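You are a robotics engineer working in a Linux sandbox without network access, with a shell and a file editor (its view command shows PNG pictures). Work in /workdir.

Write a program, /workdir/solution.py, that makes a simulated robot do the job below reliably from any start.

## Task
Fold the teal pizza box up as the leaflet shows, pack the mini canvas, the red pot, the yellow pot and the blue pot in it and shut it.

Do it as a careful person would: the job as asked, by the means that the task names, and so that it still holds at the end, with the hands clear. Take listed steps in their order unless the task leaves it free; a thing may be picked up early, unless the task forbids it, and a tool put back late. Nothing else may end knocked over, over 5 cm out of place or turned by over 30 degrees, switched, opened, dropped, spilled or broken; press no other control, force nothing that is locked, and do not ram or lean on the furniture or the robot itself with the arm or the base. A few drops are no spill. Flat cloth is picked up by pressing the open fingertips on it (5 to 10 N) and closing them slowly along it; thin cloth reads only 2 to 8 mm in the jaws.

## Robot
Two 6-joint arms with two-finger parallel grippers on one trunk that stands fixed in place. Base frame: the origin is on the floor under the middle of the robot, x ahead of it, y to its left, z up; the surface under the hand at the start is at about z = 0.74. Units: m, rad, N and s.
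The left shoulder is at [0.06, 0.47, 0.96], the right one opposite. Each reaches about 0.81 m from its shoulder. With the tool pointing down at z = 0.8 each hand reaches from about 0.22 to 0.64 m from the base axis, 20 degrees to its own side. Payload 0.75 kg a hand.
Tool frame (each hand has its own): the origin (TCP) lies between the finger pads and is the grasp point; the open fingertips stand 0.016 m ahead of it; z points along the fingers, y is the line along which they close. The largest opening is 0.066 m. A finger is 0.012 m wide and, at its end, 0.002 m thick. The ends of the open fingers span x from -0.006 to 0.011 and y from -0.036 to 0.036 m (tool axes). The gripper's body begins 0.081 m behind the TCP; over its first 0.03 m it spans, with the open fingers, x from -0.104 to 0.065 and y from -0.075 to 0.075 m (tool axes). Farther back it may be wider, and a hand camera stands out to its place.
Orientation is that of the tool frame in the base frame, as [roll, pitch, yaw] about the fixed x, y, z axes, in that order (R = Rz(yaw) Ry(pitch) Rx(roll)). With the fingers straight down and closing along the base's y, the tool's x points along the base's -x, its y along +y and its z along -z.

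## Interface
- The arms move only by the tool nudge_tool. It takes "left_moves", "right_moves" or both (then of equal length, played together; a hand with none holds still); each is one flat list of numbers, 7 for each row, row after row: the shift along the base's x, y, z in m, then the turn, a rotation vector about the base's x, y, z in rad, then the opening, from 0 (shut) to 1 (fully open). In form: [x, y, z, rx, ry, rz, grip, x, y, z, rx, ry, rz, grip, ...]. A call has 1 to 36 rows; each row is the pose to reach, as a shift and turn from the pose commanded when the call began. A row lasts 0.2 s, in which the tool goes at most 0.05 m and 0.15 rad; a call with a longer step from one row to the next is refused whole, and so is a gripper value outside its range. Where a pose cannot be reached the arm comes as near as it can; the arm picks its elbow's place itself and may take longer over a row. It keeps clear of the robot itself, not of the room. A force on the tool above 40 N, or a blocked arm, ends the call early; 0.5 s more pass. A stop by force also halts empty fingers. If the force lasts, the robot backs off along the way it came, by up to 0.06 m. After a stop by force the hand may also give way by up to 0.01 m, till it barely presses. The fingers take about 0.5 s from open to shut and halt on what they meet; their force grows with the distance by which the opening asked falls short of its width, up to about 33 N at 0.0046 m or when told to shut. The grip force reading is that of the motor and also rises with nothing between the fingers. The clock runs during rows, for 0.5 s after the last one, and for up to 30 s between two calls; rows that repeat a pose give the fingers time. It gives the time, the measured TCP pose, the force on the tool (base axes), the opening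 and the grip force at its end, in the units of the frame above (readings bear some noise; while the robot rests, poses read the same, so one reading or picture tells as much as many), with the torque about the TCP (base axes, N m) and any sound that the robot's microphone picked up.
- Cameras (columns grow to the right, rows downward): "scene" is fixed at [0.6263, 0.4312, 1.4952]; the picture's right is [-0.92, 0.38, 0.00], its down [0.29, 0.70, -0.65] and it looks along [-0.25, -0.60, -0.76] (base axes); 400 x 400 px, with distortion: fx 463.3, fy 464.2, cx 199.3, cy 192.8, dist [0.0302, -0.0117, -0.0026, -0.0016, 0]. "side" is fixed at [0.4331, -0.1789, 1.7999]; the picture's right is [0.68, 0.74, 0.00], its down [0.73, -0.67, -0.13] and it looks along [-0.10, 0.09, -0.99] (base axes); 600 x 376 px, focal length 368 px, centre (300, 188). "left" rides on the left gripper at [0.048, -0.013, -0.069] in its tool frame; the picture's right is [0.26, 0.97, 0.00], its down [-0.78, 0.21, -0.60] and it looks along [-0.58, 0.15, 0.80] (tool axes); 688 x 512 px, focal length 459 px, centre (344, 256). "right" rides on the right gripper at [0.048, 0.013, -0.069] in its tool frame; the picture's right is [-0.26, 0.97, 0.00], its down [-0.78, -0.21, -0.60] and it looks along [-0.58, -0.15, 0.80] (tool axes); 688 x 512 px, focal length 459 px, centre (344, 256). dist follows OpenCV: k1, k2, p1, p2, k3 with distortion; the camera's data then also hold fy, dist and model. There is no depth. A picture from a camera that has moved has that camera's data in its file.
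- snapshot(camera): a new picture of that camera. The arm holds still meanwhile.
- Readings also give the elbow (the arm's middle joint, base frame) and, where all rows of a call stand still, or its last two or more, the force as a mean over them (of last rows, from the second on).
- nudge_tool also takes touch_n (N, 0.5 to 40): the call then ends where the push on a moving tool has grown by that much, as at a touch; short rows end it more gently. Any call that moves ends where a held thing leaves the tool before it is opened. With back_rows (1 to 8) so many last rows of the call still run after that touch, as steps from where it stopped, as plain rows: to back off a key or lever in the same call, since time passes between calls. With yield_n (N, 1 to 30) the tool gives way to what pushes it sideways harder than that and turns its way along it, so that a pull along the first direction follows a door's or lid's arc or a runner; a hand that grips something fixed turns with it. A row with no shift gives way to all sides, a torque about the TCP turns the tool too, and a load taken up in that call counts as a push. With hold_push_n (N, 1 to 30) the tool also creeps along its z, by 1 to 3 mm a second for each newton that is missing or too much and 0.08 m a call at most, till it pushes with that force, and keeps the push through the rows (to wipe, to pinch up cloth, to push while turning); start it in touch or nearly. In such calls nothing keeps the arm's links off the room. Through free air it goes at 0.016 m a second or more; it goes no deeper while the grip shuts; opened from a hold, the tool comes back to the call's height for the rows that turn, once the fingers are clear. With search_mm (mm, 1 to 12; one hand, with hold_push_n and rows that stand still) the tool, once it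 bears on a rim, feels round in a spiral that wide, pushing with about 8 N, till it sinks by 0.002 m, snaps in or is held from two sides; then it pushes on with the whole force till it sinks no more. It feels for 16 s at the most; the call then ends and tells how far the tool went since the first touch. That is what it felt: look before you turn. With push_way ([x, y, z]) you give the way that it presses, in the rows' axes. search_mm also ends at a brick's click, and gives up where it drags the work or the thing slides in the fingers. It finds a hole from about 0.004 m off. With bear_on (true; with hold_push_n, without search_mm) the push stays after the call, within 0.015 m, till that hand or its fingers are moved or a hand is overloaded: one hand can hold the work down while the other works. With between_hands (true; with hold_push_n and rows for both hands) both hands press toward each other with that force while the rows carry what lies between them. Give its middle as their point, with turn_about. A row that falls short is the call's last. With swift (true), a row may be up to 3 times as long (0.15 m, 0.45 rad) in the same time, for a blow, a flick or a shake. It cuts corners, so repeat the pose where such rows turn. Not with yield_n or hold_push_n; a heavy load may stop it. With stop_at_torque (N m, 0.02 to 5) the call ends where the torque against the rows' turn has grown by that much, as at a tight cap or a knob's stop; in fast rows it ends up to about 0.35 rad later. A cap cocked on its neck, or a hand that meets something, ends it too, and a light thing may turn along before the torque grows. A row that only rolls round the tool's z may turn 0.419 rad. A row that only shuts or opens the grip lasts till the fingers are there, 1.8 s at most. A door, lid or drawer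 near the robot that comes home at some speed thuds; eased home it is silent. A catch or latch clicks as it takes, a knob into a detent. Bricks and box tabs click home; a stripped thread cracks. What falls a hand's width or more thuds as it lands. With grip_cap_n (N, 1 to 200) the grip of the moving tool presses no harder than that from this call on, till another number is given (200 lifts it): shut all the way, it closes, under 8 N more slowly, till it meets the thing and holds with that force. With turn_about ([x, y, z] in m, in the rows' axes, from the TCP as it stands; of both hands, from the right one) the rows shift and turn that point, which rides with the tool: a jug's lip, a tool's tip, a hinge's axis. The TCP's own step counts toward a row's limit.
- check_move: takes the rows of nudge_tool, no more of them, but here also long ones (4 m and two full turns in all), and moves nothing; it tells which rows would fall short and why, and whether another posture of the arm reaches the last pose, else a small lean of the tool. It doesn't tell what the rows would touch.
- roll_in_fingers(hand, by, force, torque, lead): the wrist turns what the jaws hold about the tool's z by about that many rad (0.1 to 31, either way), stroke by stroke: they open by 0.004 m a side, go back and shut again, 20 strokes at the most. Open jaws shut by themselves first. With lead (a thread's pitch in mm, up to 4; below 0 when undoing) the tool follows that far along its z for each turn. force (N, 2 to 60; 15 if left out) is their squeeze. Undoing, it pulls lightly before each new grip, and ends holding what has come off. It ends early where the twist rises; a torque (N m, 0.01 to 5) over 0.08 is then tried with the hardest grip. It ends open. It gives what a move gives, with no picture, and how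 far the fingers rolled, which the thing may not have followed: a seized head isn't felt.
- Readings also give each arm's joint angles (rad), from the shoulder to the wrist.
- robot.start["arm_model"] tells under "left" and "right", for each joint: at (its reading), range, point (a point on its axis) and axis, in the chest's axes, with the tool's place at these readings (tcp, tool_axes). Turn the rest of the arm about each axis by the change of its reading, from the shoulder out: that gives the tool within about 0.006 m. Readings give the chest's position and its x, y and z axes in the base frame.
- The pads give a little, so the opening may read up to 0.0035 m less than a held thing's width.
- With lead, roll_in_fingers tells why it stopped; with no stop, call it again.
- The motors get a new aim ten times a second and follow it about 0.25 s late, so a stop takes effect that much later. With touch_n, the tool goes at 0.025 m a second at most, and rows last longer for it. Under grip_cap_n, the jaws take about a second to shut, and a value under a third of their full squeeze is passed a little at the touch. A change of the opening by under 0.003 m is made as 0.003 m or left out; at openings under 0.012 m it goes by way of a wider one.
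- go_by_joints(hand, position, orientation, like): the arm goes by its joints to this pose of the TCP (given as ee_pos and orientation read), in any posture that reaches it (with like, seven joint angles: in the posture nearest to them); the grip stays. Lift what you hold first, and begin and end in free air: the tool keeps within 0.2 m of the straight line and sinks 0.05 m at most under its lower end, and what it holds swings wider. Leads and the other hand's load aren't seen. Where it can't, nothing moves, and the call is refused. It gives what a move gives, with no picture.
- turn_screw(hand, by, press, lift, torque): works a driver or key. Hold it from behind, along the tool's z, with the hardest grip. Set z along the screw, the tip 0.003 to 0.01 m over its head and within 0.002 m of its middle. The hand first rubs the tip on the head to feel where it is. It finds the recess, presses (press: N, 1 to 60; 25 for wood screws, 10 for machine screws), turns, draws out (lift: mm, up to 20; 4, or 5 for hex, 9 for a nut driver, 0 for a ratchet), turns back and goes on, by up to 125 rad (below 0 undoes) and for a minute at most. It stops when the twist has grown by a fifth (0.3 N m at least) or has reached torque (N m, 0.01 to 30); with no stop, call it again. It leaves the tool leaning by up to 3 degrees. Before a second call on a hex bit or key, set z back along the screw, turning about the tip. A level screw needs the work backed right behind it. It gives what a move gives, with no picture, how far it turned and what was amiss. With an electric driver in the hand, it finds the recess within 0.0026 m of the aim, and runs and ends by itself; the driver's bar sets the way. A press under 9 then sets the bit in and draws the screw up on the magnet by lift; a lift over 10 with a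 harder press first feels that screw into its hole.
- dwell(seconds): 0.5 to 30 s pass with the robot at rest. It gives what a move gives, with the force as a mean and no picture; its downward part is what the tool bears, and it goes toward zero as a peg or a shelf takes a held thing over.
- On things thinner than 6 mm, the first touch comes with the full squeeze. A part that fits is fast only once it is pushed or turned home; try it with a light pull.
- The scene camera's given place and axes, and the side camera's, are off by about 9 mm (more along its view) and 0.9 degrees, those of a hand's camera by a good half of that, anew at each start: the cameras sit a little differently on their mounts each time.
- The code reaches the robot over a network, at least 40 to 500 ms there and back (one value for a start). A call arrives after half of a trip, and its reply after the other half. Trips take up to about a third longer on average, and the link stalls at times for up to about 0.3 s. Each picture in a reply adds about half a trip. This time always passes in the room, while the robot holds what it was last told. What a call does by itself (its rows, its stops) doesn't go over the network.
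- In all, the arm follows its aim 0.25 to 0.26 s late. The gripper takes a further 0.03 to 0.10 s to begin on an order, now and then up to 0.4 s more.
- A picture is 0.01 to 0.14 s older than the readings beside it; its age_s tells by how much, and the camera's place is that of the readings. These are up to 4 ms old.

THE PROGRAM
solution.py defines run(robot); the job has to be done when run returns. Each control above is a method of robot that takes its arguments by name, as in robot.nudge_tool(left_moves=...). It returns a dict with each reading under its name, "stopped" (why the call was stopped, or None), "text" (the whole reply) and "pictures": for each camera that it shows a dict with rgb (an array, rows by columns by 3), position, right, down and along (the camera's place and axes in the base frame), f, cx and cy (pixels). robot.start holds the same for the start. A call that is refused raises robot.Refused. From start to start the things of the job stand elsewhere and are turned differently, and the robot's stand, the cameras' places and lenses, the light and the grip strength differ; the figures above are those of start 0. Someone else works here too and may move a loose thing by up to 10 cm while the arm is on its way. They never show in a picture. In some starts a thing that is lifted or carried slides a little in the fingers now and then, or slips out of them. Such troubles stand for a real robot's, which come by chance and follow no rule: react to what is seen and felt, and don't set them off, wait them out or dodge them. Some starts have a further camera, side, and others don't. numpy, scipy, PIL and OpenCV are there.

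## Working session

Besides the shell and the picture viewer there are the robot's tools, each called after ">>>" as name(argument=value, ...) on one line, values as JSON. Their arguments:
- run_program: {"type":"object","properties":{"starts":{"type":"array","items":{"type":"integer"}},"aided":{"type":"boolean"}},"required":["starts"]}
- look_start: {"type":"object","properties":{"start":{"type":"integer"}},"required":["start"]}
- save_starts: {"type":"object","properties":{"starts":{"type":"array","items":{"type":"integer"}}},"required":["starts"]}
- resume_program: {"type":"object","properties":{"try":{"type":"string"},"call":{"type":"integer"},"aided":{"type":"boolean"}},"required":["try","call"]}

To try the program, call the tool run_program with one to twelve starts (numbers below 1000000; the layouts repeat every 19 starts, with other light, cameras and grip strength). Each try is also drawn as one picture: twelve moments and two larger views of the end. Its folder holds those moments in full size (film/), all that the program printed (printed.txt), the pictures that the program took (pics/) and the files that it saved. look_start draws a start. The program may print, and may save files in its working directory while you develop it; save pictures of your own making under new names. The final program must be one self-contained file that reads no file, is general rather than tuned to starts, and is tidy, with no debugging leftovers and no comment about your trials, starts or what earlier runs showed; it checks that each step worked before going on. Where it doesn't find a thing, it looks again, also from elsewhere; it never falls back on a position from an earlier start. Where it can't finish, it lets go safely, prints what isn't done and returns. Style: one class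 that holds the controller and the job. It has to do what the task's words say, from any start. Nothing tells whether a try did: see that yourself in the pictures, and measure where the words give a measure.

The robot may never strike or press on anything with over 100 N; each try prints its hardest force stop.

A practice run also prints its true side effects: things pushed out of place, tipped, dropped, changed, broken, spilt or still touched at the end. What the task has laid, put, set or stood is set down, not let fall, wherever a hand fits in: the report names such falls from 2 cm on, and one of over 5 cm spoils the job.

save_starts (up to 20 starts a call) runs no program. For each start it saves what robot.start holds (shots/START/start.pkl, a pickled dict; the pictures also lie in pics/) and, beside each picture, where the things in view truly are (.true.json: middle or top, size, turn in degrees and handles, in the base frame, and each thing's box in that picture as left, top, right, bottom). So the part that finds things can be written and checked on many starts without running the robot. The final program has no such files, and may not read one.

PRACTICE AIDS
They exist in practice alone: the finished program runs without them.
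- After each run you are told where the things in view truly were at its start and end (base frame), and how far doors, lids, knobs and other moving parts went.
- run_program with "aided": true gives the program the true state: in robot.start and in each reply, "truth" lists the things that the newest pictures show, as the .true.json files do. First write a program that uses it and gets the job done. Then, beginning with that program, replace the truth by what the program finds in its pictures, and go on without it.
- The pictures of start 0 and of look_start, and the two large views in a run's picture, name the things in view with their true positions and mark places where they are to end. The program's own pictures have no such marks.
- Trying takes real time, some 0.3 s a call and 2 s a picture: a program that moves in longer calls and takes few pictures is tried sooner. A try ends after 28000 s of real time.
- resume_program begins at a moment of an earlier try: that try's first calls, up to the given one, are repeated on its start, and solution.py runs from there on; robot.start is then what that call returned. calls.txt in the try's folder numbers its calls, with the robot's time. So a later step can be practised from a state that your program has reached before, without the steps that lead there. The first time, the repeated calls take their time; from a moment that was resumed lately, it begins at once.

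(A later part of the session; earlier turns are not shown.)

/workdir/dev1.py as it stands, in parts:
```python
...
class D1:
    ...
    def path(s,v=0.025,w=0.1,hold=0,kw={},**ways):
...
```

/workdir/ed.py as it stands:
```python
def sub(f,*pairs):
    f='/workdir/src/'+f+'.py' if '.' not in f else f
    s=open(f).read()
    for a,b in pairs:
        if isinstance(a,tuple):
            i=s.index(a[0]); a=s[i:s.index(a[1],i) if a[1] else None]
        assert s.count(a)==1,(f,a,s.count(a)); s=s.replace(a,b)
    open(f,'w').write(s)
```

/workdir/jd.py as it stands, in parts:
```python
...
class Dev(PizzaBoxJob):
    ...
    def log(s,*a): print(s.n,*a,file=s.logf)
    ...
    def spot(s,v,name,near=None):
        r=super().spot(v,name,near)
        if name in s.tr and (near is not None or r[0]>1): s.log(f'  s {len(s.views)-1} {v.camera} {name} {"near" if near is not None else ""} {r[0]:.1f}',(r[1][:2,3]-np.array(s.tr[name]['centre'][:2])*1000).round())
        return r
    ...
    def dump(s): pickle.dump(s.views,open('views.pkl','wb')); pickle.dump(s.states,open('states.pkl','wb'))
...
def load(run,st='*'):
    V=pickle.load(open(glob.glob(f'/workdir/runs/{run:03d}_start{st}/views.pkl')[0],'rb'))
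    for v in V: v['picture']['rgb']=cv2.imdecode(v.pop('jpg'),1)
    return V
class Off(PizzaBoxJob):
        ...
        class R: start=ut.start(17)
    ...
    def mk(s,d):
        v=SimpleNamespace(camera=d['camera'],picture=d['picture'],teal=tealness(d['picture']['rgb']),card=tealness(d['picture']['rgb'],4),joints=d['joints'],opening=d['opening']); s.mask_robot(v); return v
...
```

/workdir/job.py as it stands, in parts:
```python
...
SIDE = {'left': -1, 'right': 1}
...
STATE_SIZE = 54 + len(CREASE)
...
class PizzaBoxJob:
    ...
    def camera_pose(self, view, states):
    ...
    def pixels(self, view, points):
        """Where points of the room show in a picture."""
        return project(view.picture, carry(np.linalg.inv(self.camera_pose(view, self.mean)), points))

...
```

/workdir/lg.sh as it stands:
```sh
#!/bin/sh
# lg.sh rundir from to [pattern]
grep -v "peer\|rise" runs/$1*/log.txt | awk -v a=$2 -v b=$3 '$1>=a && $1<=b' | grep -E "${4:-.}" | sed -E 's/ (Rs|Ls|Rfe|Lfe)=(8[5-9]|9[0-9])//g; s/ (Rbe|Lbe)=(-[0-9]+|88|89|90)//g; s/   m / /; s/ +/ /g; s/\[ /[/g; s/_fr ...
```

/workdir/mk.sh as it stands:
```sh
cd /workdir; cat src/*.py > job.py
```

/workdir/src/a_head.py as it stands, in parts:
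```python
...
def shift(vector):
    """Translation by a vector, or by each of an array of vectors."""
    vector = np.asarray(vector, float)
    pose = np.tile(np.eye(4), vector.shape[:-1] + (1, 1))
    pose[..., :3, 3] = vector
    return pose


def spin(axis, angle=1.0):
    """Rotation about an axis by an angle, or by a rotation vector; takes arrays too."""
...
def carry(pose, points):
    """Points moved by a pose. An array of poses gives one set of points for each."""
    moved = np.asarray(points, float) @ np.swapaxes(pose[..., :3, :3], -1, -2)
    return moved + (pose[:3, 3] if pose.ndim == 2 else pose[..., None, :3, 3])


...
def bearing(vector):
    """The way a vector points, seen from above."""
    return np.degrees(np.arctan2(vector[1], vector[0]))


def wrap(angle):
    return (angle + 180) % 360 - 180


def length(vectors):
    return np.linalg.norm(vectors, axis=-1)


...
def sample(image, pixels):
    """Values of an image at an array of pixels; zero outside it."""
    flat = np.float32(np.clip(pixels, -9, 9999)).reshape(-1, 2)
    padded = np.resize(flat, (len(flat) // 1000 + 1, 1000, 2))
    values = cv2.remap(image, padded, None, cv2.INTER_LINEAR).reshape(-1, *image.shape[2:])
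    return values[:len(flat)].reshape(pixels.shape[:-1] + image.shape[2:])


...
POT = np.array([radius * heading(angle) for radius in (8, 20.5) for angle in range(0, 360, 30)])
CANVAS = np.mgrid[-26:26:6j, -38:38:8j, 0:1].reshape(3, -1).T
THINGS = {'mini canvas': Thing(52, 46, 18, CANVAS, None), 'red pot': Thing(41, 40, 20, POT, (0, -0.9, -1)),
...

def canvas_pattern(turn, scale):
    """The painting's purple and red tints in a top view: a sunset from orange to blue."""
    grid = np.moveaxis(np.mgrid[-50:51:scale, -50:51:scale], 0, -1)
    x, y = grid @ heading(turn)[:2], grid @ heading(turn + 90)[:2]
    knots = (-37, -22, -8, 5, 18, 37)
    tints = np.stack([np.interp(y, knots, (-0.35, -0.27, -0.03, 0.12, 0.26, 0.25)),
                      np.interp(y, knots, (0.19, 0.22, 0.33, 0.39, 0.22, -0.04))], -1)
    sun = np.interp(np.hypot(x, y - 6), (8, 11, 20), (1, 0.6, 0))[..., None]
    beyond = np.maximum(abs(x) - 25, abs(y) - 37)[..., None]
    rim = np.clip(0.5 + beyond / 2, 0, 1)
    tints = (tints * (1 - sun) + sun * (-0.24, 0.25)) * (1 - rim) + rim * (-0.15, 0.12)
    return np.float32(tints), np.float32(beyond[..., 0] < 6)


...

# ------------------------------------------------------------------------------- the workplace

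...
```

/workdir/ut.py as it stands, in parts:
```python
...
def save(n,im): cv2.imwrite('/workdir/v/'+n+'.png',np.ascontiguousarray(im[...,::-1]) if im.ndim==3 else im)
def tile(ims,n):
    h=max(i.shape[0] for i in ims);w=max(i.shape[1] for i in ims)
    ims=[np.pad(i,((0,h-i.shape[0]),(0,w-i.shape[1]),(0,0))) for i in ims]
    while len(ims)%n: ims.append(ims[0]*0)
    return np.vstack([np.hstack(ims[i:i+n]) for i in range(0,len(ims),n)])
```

```bash
cd /workdir
grep " s .*canvas" runs/076_start116/log.txt | head -12; echo; grep -E " s .*canvas|drag" runs/076_start126/log.txt | head -14 | cut -c1-110; echo; W=110 ./lg.sh 076_start121 80 105 " s |transfer" | head -12; cat vv.py
```

```text
87   s 28 left mini canvas  1.0 [-371. -112.]
90   s 29 left mini canvas near 1.0 [-376. -118.]
93   s 30 left mini canvas near 0.9 [-383. -139.]
133   s 42 left mini canvas near 1.0 [-374. -116.]
136   s 43 left mini canvas near 0.9 [-387. -146.]
184   s 55 left mini canvas near 1.0 [-373. -116.]
187   s 56 left mini canvas near 0.9 [-387. -146.]
235   s 68 left mini canvas near 1.0 [-375. -115.]
238   s 69 left mini canvas near 0.9 [-382. -137.]

66   s 21 left mini canvas  1.1 [3. 6.]
75   s 24 left mini canvas near 1.1 [4. 4.]
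78   m drag:1282 l[583  87 758] e[-2  4 -1] o0.0/26 | 329,-249,99 
79   m drag:1284 l[549 133 759] e[0 6 0] o0.0/26 | 329,-249,99 
80   m drag:1287 l[552 131 826] e[ 2  3 -2] o0.0/27 | 329,-249,99 
83   s 25 left mini canvas near 0.9 [3. 4.]
86   s 26 left mini canvas near 0.9 [2. 3.]
115   s 35 left mini canvas  1.0 [3. 3.]
118   s 36 left mini canvas near 0.9 [4. 4.]
121   s 37 left mini canvas near 0.9 [3. 4.]
124   s 38 left mini canvas  1.0 [4. 3.]
127   s 39 left mini canvas near 0.9 [3. 4.]
130   s 40 left mini canvas near 0.9 [3. 4.]
170   s 50 left mini canvas  1.0 [3. 4.]

84 s 27 left blue pot 6.7 [2. -4.]
87 s 28 left red pot near 8.9 [2. -2.]
89 s 29 left red pot near 0.1 [121. -23.]
90 transfer:1174 l[458 -33 767] e[0 1 -1] o59.0/0 | 433,-260,114 
92 transfer:1176 l[463 -40 745] e[0 0 0] o59.0/0 | 433,-260,114 
93 transfer:1177 l[463 -44 745] e[0 -3 0] o0.0/19 | 433,-260,114 
93 SETBACK the red pot is not in the jaws ['clear_workplace:1267', 'set_aside:1247', 'transfer:1179'] | 433,-2
104 s 30 left red pot near -0.0 [148. 41.]
from jd import *
import sys
run,st=int(sys.argv[1]),int(sys.argv[2]); V=load(run,st); I=[]
for i in eval(sys.argv[3]):
    d=V[i]; o=Off(); o.mean=d['mean'].copy(); o.cov=d['cov'].copy(); v=o.mk(d)
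    if len(sys.argv)>4: r=o.absorb(v)
    else: r=''
    im=o.draw(v); cv2.putText(im,f"{i} n{d['n']} {r}",(3,16),0,.6,(255,255,255),2); I.append(cv2.resize(im,None,fx=.7,fy=.7,interpolation=cv2.INTER_AREA))
ut.save('a',ut.tile(I,3))
```

```bash
cd /workdir; cat > t.py <<'EOF'
from jd import *
I=[]
for st,ids in ((116,(28,29)),(126,(24,25)),(121,(28,29))):
    V=load(76,st)
    for i in ids: I.append(cv2.resize(V[i]['picture']['rgb'],None,fx=.6,fy=.6,interpolation=cv2.INTER_AREA))
ut.save('a',ut.tile(I,2))
EOF
python t.py; grep " s .*canvas" runs/076_start116/log.txt | wc -l; grep -h " s .*canvas" runs/076_start1{14,15,18,19,20,21,27}/log.txt | awk '{printf "%s%s ", ($7=="near")?"n":"f", ($7=="near")?$8:$7}'; grep " s " runs/076_start116/log.txt | head -5; grep -E " s " runs/076_start121/log.txt | sed -n 4,14p
```

```text
9
f1.2 n1.2 n1.2 n1.0 f1.2 n1.3 n1.1 n1.2 f1.0 n1.2 n1.1 n1.2 f1.2 n1.2 n1.2 n1.2 n1.2 n1.2 n1.1 n1.2 f1.3 n1.3 n1.3 n1.2 n1.2 n1.2 n1.3 n1.3 n1.3 n1.3 n1.3 n1.3 n1.2 n1.1 n1.1 f1.2 f1.2 n1.3 n1.3 n1.2 n1.2 n1.1 n1.0 n1.1 66   s 21 left red pot  5.7 [2. 0.]
66   s 21 left yellow pot  2.4 [ 2. -1.]
66   s 21 left blue pot  9.6 [0. 0.]
87   s 28 left mini canvas  1.0 [-371. -112.]
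90   s 29 left mini canvas near 1.0 [-376. -118.]
84   s 27 left blue pot  6.7 [ 2. -4.]
87   s 28 left red pot near 8.9 [ 2. -2.]
89   s 29 left red pot near 0.1 [121. -23.]
104   s 30 left red pot near -0.0 [148.  41.]
107   s 31 left red pot near 0.5 [  1. -26.]
121   s 35 right red pot  6.8 [-2. -1.]
126   s 36 left red pot near 9.9 [ 0. -1.]
128   s 37 left red pot near 10.1 [ 0. -2.]
138   s 38 left yellow pot near 6.3 [ 2. -1.]
140   s 39 left yellow pot near 8.3 [0. 0.]
152   s 40 left blue pot near 8.7 [ 1. -2.]
```

View /workdir/v/a.png

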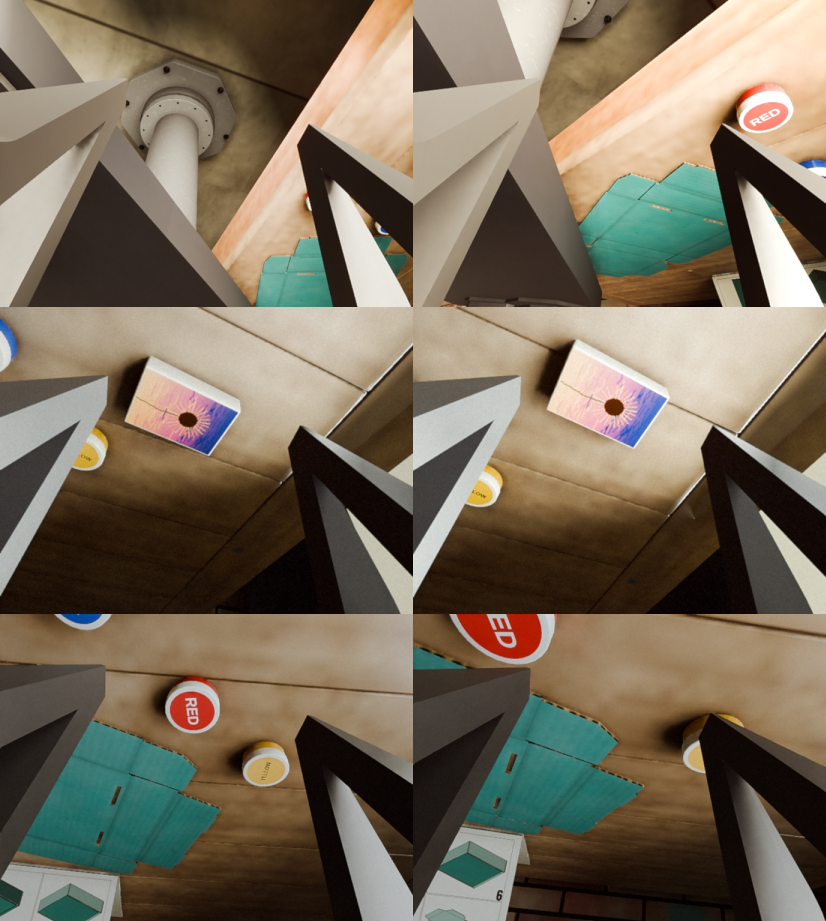

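```bash
cd /workdir; cat > cvdata.py <<'EOF'
from jd import *
import os
out=[]
for d in sorted(glob.glob('runs/06[3-7]_*')+glob.glob('runs/076_*')):
    if not os.path.exists(d+'/views.pkl'): continue
    V=pickle.load(open(d+'/views.pkl','rb')); o=Off(); k=0
    for i,v in enumerate(V):
        if v['camera'] not in SIDE or not any(w in v.get('title','') for w in ('things','room','packing')): continue
        if 'mini canvas' not in v['truth'] or len(v['mean'])!=STATE_SIZE: continue
        out.append((d,i,v))
        k+=1
print(len(out),len({o[0] for o in out}))
pickle.dump(out,open('v/cv.pkl','wb'))
P=[]
o=Off()
for d,i,v in out:
    t=v['truth']['mini canvas']; v=dict(v,picture=dict(v['picture'],rgb=cv2.imdecode(v['jpg'],1))); o.mean=v['mean']; o.cov=v['cov']; w=o.mk(v)
    c=np.array(t['centre'])*1000; pose=shift((c[0],c[1],c[2]+9))@spin(Z,t['yaw'])
    x,y=np.mgrid[-40:41,-50:51]; pts=carry(pose,np.stack([x,y,0*x],-1).reshape(-1,3)).reshape(81,101,3)
    px=o.pixels(w,pts); fr=sample(w.free,px)[14:-14,12:-12].mean(); dist=length(c-o.camera_pose(w,o.mean)[:3,3])
    if fr>.97 and dist<450 and c[2]<751: P.append((d,i,dist,sample(w.picture['rgb'],px)))
pickle.dump(P,open('v/cvp.pkl','wb')); print(len(P))
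seen={}
for p in sorted(P,key=lambda p:p[2]): seen.setdefault(p[0],p[3])
ut.save('a',ut.tile(list(seen.values()),8))
EOF
python cvdata.py
```

```text
422 26
116
```

View /workdir/v/a.png

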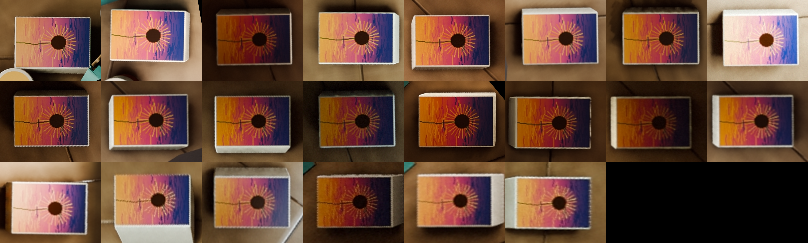

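```bash
cd /workdir; cat > t.py <<'EOF'
from jd import *
P=pickle.load(open('v/cvp.pkl','rb'))
M=np.array([[1/3,0,1],[1/3,-1,-1],[1/3,1,0]]); acc=[]
for d,i,dist,p in P:
    if dist>260: continue
    l=np.log(cv2.GaussianBlur(np.float32(p),(0,0),1)+10)@M
    s=cv2.GaussianBlur(l[...,0],(0,0),4)[30:51,45:68]; a,b=np.unravel_index(s.argmin(),s.shape); a+=30;b+=45
    acc.append((a,b,np.roll(l,(40-a,57-b),(0,1))))
print(len(acc),np.mean([a[:2] for a in acc],0),np.std([a[:2] for a in acc],0))
T=np.mean([a[2] for a in acc],0); np.set_printoptions(linewidth=200,precision=2,suppress=True)
print('y',np.arange(-40,41,4)); E=np.r_[17:22,59:64]
for c in range(3): print(T[E][:,10:91:4,c].mean(0))
print('x',np.arange(-30,31,2)); print(T[10:71:2,20:40,0].mean(1))
x,y=np.mgrid[-40:41,-57:44]; r=np.hypot(x,y); D=T-T[E].mean(0)
for c in range(3): print([round(D[...,c][abs(r-k)<.7].mean(),2) for k in range(0,24,2)])
EOF
python t.py
```

```text
62 [38.6774 57.371 ] [2.5576 3.1787]
y [-40 -36 -32 -28 -24 -20 -16 -12  -8  -4   0   4   8  12  16  20  24  28  32  36  40]
[4.04 4.89 4.85 4.85 4.85 4.85 4.85 4.86 4.86 4.85 4.82 4.83 4.74 4.69 4.64 4.52 4.39 4.36 4.28 4.38 4.72]
[-0.4  -0.28 -0.91 -0.78 -0.78 -0.53 -0.46 -0.26 -0.07  0.09  0.14  0.16  0.32  0.36  0.39  0.43  0.48  0.5   0.52  0.39 -0.18]
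[ 0.35  0.18  0.32  0.37  0.37  0.47  0.49  0.56  0.64  0.72  0.7   0.72  0.73  0.66  0.59  0.39  0.17  0.09 -0.07 -0.12  0.14]
x [-30 -28 -26 -24 -22 -20 -18 -16 -14 -12 -10  -8  -6  -4  -2   0   2   4   6   8  10  12  14  16  18  20  22  24  26  28  30]
[4.41 4.5  4.87 4.98 4.83 4.81 4.81 4.82 4.82 4.83 4.83 4.83 4.83 4.83 4.83 4.78 4.74 4.82 4.83 4.83 4.84 4.85 4.85 4.86 4.85 4.85 4.87 5.01 4.86 4.52 4.5 ]
[np.float64(-1.4), np.float64(-1.4), np.float64(-1.37), np.float64(-0.91), np.float64(-0.06), np.float64(0.07), np.float64(0.09), np.float64(0.08), np.float64(0.06), np.float64(0.01), np.float64(-0.03), np.float64(-0.03)]
[np.float64(-1.01), np.float64(-1.0), np.float64(-0.95), np.float64(-0.71), np.float64(-0.55), np.float64(-0.47), np.float64(-0.39), np.float64(-0.34), np.float64(-0.26), np.float64(-0.08), np.float64(0.02), np.float64(0.04)]
[np.float64(-0.12), np.float64(-0.1), np.float64(-0.06), np.float64(-0.07), np.float64(-0.18), np.float64(-0.16), np.float64(-0.1), np.float64(-0.07), np.float64(-0.04), np.float64(0.0), np.float64(0.01), np.float64(0.0)]
```

```bash
cd /workdir; python - <<'EOF'
from ed import sub
sub('a_head',(("def canvas_pattern(turn, scale):","# ------------------------------------------------------------------------------- the workplace"),
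'''def painting(spacing):
    """Points of the painting, a dark flower before a sunset, with their brightness and two tints."""
    x, y = np.mgrid[-24:25:spacing, -36:37:spacing].reshape(2, -1)
    knots, radius = (-34, -12, 0, 12, 24, 35), length(np.c_[x, y] - FLOWER[:2])
    shades = np.c_[np.interp(y, knots, (0, 0, 0, -0.15, -0.45, -0.55)) + np.interp(radius, (5, 8), (-1.4, 0)),
                   np.interp(y, knots, (-0.9, -0.26, 0.14, 0.36, 0.48, 0.52))
                   + np.interp(radius, (4, 8, 16, 20), (-1, -0.55, -0.26, 0)),
                   np.interp(y, knots, (0.32, 0.56, 0.7, 0.66, 0.17, -0.07))]
    return np.c_[x, y, 0 * x], (shades - shades.mean(0)) / shades.std(0)


def spot_canvas(top, usable):
    """Find the painting and its turn in a top view with 1 mm to the pixel."""
    light = np.log(cv2.GaussianBlur(top, (0, 0), 1) + 10) @ np.float32([(1, 0, 1), (1, -1, -1), (1, 1, 0)])
    spots = cv2.GaussianBlur(light[..., 0], (0, 0), 9) - cv2.GaussianBlur(light[..., 0], (0, 0), 4)
    peaks = np.argwhere((spots == cv2.dilate(spots, np.ones((9, 9)))) & usable & (spots > 0.2))
    if not len(peaks):
        return 0.0, np.zeros(2, int), 0.0
    for spacing, turns in ((4, np.arange(0, 360, 10)), (2, np.arange(-14, 15, 2))):
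        points, shades = painting(spacing)
        poses = shift(np.c_[peaks, 0 * peaks[:, 0]])[:, None] @ spin(Z, turns + (turn if spacing == 2 else 0))
        poses = poses.reshape(-1, 4, 4) @ shift(-FLOWER)
        seen = sample(light, carry(poses, points)[..., 1::-1])
        scores = ((seen * shades).mean(1) / (seen.std(1) + 0.005)).mean(1)
        best = poses[scores.argmax()]
        turn, peaks = bearing(best[:, 0]), carry(best, FLOWER)[:2] + np.mgrid[-1:2, -1:2].reshape(2, -1).T
    return scores.max() / 0.7, np.clip(best[:2, 3].round().astype(int), 0, np.array(usable.shape) - 1), turn


'''),
("CANVAS = np.mgrid[-26:26:6j, -38:38:8j, 0:1].reshape(3, -1).T","CANVAS, FLOWER = np.mgrid[-26:26:6j, -38:38:8j, 0:1].reshape(3, -1).T, 6.5 * Y"))
EOF
sh mk.sh; cat > cvev.py <<'EOF'
from jd import *
out=pickle.load(open('v/cv.pkl','rb')); vis={(p[0],p[1]):p[2] for p in pickle.load(open('v/cvp.pkl','rb'))}; o=Off(); R=[]; t0=time.time()
for d,i,v in out:
    t=v['truth']['mini canvas']; v=dict(v,picture=dict(v['picture'],rgb=cv2.imdecode(v['jpg'],1))); o.mean=v['mean']; o.cov=v['cov']; w=o.mk(v)
    sc,p=o.spot(w,'mini canvas'); e=p[:2,3]-np.array(t['centre'][:2])*1000
    R.append((d[5:],i,sc,length(e),wrap(bearing(p[:,0])-t['yaw']),vis.get((d,i),0)))
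print((time.time()-t0)/len(R))
T=[r for r in R if r[3]<20]; F=[r for r in R if r[3]>=20]
print('true visible',np.sort([r[2] for r in T if r[5]])[[0,1,2,3,5,10,30,60]].round(2),len([r for r in T if r[5]]),len(vis))
print('true other',np.sort([r[2] for r in T if not r[5]]).round(2))
print('false',[(r[0],r[1],round(r[2],2),round(r[3])) for r in sorted(F,key=lambda r:-r[2])[:6]])
print('missed',[(r[0],r[1],round(r[2],2),round(r[5])) for r in F if r[5]])
N=np.array([r[3:5] for r in T if 0<r[5]<260]); print('turn err',N[:,1].mean(),N[:,1].std(),abs(N[:,1]).max(),'pos',N[:,0].mean(),N[:,0].max())
EOF
python cvev.py
```

```text
0.0888531066795096
true visible [1.05 1.08 1.08 1.09 1.1  1.14 1.16 1.21] 116 116
true other [0.87 0.94 1.03 1.03 1.05 1.05 1.06 1.07 1.08 1.08 1.08 1.08 1.09 1.1  1.13 1.13 1.13 1.16 1.17 1.17 1.17 1.17 1.17 1.17 1.19 1.2  1.21 1.22 1.23 1.23 1.24 1.25 1.27
 1.28 1.28 1.28 1.28 1.3  1.3  1.31 1.31 1.32 1.33]
false [('076_start115', 22, np.float64(1.03), 188), ('066_start76', 22, np.float64(1.02), 287), ('064_start52', 46, np.float64(1.02), 211), ('064_start38', 27, np.float64(1.02), 137), ('064_start38', 22, np.float64(1.02), 131), ('064_start52', 36, np.float64(1.02), 211)]
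missed []
turn err 0.2903225806451599 0.7701507346008605 2.0 pos 3.9125699406051986 11.180339887498949
```

```bash
cd /workdir; python - <<'EOF'
from ed import sub
sub('a_head',("np.mgrid[-24:25:spacing, -36:37:spacing]","np.mgrid[-22:23:spacing, -32:33:spacing]"),
("(seen.std(1) + 0.005)).mean(1)","(seen.std(1) + 0.01)).prod(1)"),("scores.max() / 0.7,","scores.max() / 0.45,"))
EOF
sh mk.sh; python cvev.py
```

```text
0.08177184154637052
true visible [0.77 0.85 0.87 0.88 1.09 1.11 1.15 1.44] 116 116
true other [0.53 0.55 0.59 0.7  0.71 0.72 0.76 0.8  0.83 0.83 0.84 0.86 0.88 0.89 0.9  1.01 1.1  1.11 1.15 1.16 1.18 1.18 1.19 1.19 1.19 1.2  1.22 1.22 1.38 1.44 1.45 1.45 1.52
 1.54 1.55 1.55 1.57 1.6  1.6  1.62 1.62 1.62 1.66 1.67 1.69 1.71 1.71 1.72]
false [('076_start127', 73, np.float64(0.85), 431), ('076_start118', 50, np.float64(0.77), 595), ('066_start76', 22, np.float64(0.76), 287), ('076_start115', 22, np.float64(0.74), 189), ('076_start126', 22, np.float64(0.72), 371), ('076_start127', 72, np.float64(0.72), 316)]
missed []
turn err -0.7419354838709714 0.9826804007566323 3.0000000000000284 pos 4.265921271123086 10.198039027185569
```

```bash
cd /workdir; cat > t.py <<'EOF'
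from jd import *
out=pickle.load(open('v/cv.pkl','rb')); vis={(p[0],p[1]):p[2] for p in pickle.load(open('v/cvp.pkl','rb'))}; o=Off(); R=[]
pts,sh=painting(2)
for d,i,v in out:
    t=v['truth']['mini canvas']; v=dict(v,picture=dict(v['picture'],rgb=cv2.imdecode(v['jpg'],1))); o.mean=v['mean']; o.cov=v['cov']; w=o.mk(v)
    sc,p=o.spot(w,'mini canvas'); e=length(p[:2,3]-np.array(t['centre'][:2])*1000)
    if (e>20 and sc>.62) or (e<20 and sc<1.12 and (d,i) in vis):
        x,y=np.mgrid[-40:41,-50:51]; im=sample(w.picture['rgb'],o.pixels(w,carry(p,np.stack([x,y,0*x],-1).reshape(-1,3)).reshape(81,101,3)))
        l=np.log(cv2.GaussianBlur(np.float32(im),(0,0),1)+10)@np.float32([(1,0,1),(1,-1,-1),(1,1,0)]); s=l[pts[:,0]+40,pts[:,1]+50]
        R.append((e>20,im)); print(d[5:],i,e>20,((s*sh).mean(0)/s.std(0)).round(2),s.std(0).round(2))
ut.save('a',ut.tile([r[1] for r in sorted(R,key=lambda r:r[0])],8))
EOF
python t.py | sort -k3,3 | head -30
```

```text
064_start50 35 False [0.83 0.93 0.76] [0.33 0.11 0.09]
076_start116 25 False [0.9  0.83 0.58] [1.4  0.36 0.19]
076_start116 38 False [0.92 0.82 0.51] [1.38 0.36 0.19]
076_start116 51 False [0.92 0.83 0.55] [1.38 0.35 0.18]
076_start116 64 False [0.9  0.83 0.57] [1.39 0.35 0.18]
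076_start126 25 False [0.91 0.75 0.79] [1.02 0.34 0.19]
076_start126 36 False [0.94 0.75 0.77] [1.01 0.33 0.19]
076_start126 37 False [0.92 0.75 0.78] [1.02 0.33 0.19]
076_start126 39 False [0.91 0.76 0.79] [1.01 0.33 0.19]
076_start126 40 False [0.92 0.75 0.78] [1.02 0.34 0.19]
076_start126 41 False [0.9  0.76 0.79] [0.99 0.33 0.18]
076_start126 51 False [0.93 0.76 0.77] [1.01 0.33 0.19]
076_start126 52 False [0.92 0.76 0.78] [1.02 0.33 0.19]
076_start126 56 False [0.93 0.76 0.77] [0.98 0.32 0.18]
076_start126 63 False [0.92 0.76 0.76] [0.95 0.31 0.17]
076_start126 66 False [0.93 0.76 0.76] [1.01 0.33 0.18]
076_start126 67 False [0.93 0.76 0.78] [1.02 0.33 0.19]
076_start126 69 False [0.89 0.75 0.79] [1.02 0.34 0.2 ]
076_start126 71 False [0.9  0.76 0.79] [0.99 0.32 0.18]
076_start126 78 False [0.93 0.78 0.76] [0.95 0.3  0.17]
076_start126 81 False [0.89 0.76 0.79] [1.02 0.33 0.19]
076_start126 82 False [0.93 0.75 0.78] [1.02 0.34 0.19]
076_start126 84 False [0.9  0.76 0.79] [1.02 0.33 0.19]
076_start126 85 False [0.91 0.76 0.78] [1.02 0.33 0.19]
064_start36 22 True [0.62 0.7  0.74] [0.48 0.14 0.46]
064_start36 27 True [0.61 0.7  0.76] [0.49 0.14 0.45]
064_start38 22 True [ 0.65  0.42 -0.05] [0.49 0.04 0.03]
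064_start38 27 True [ 0.64  0.59 -0.02] [0.49 0.03 0.02]
064_start50 26 True [ 0.64 -0.75 -0.72] [2.24 0.16 0.14]
064_start50 31 True [ 0.63 -0.74 -0.74] [2.21 0.15 0.14]
```

View /workdir/v/a.png

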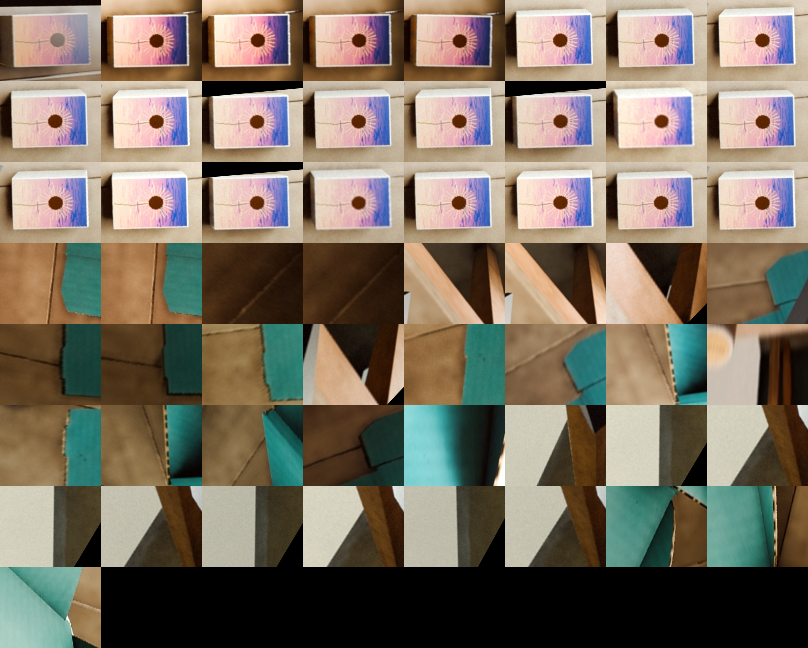

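```bash
cd /workdir; wc -l src/*.py job.py; ls; ls runs | tail -15
```

```text
   477 src/a_head.py
   241 src/b_ctrl.py
   279 src/c_see.py
   133 src/d_look.py
   199 src/e_things.py
   491 src/f_fold.py
   143 src/g_end.py
  1963 job.py
  3926 total
__pycache__
cal.py
cal17.py
chk.py
cover.py
cvdata.py
cvev.py
darkev.py
dev0.py
dev1.py
dev2.py
dev3.py
dev4.py
dev5.py
dev6.py
ed.py
err.py
fing.py
fitfing.py
flatfit.py
fric.py
full.py
jd.py
job.py
lg.sh
ls.py
mk.sh
mock.py
mos.py
pics
plan.py
potdata.py
potev.py
potv.py
reach.py
rep.py
runs
shots
solution.py
src
start0
sv.py
t.py
top.py
ut.py
v
vv.py
070_start86
071_start86
072_start86
073_start86
074_start86
075_start86
076_start114
076_start115
076_start116
076_start118
076_start119
076_start120
076_start121
076_start126
076_start127
```

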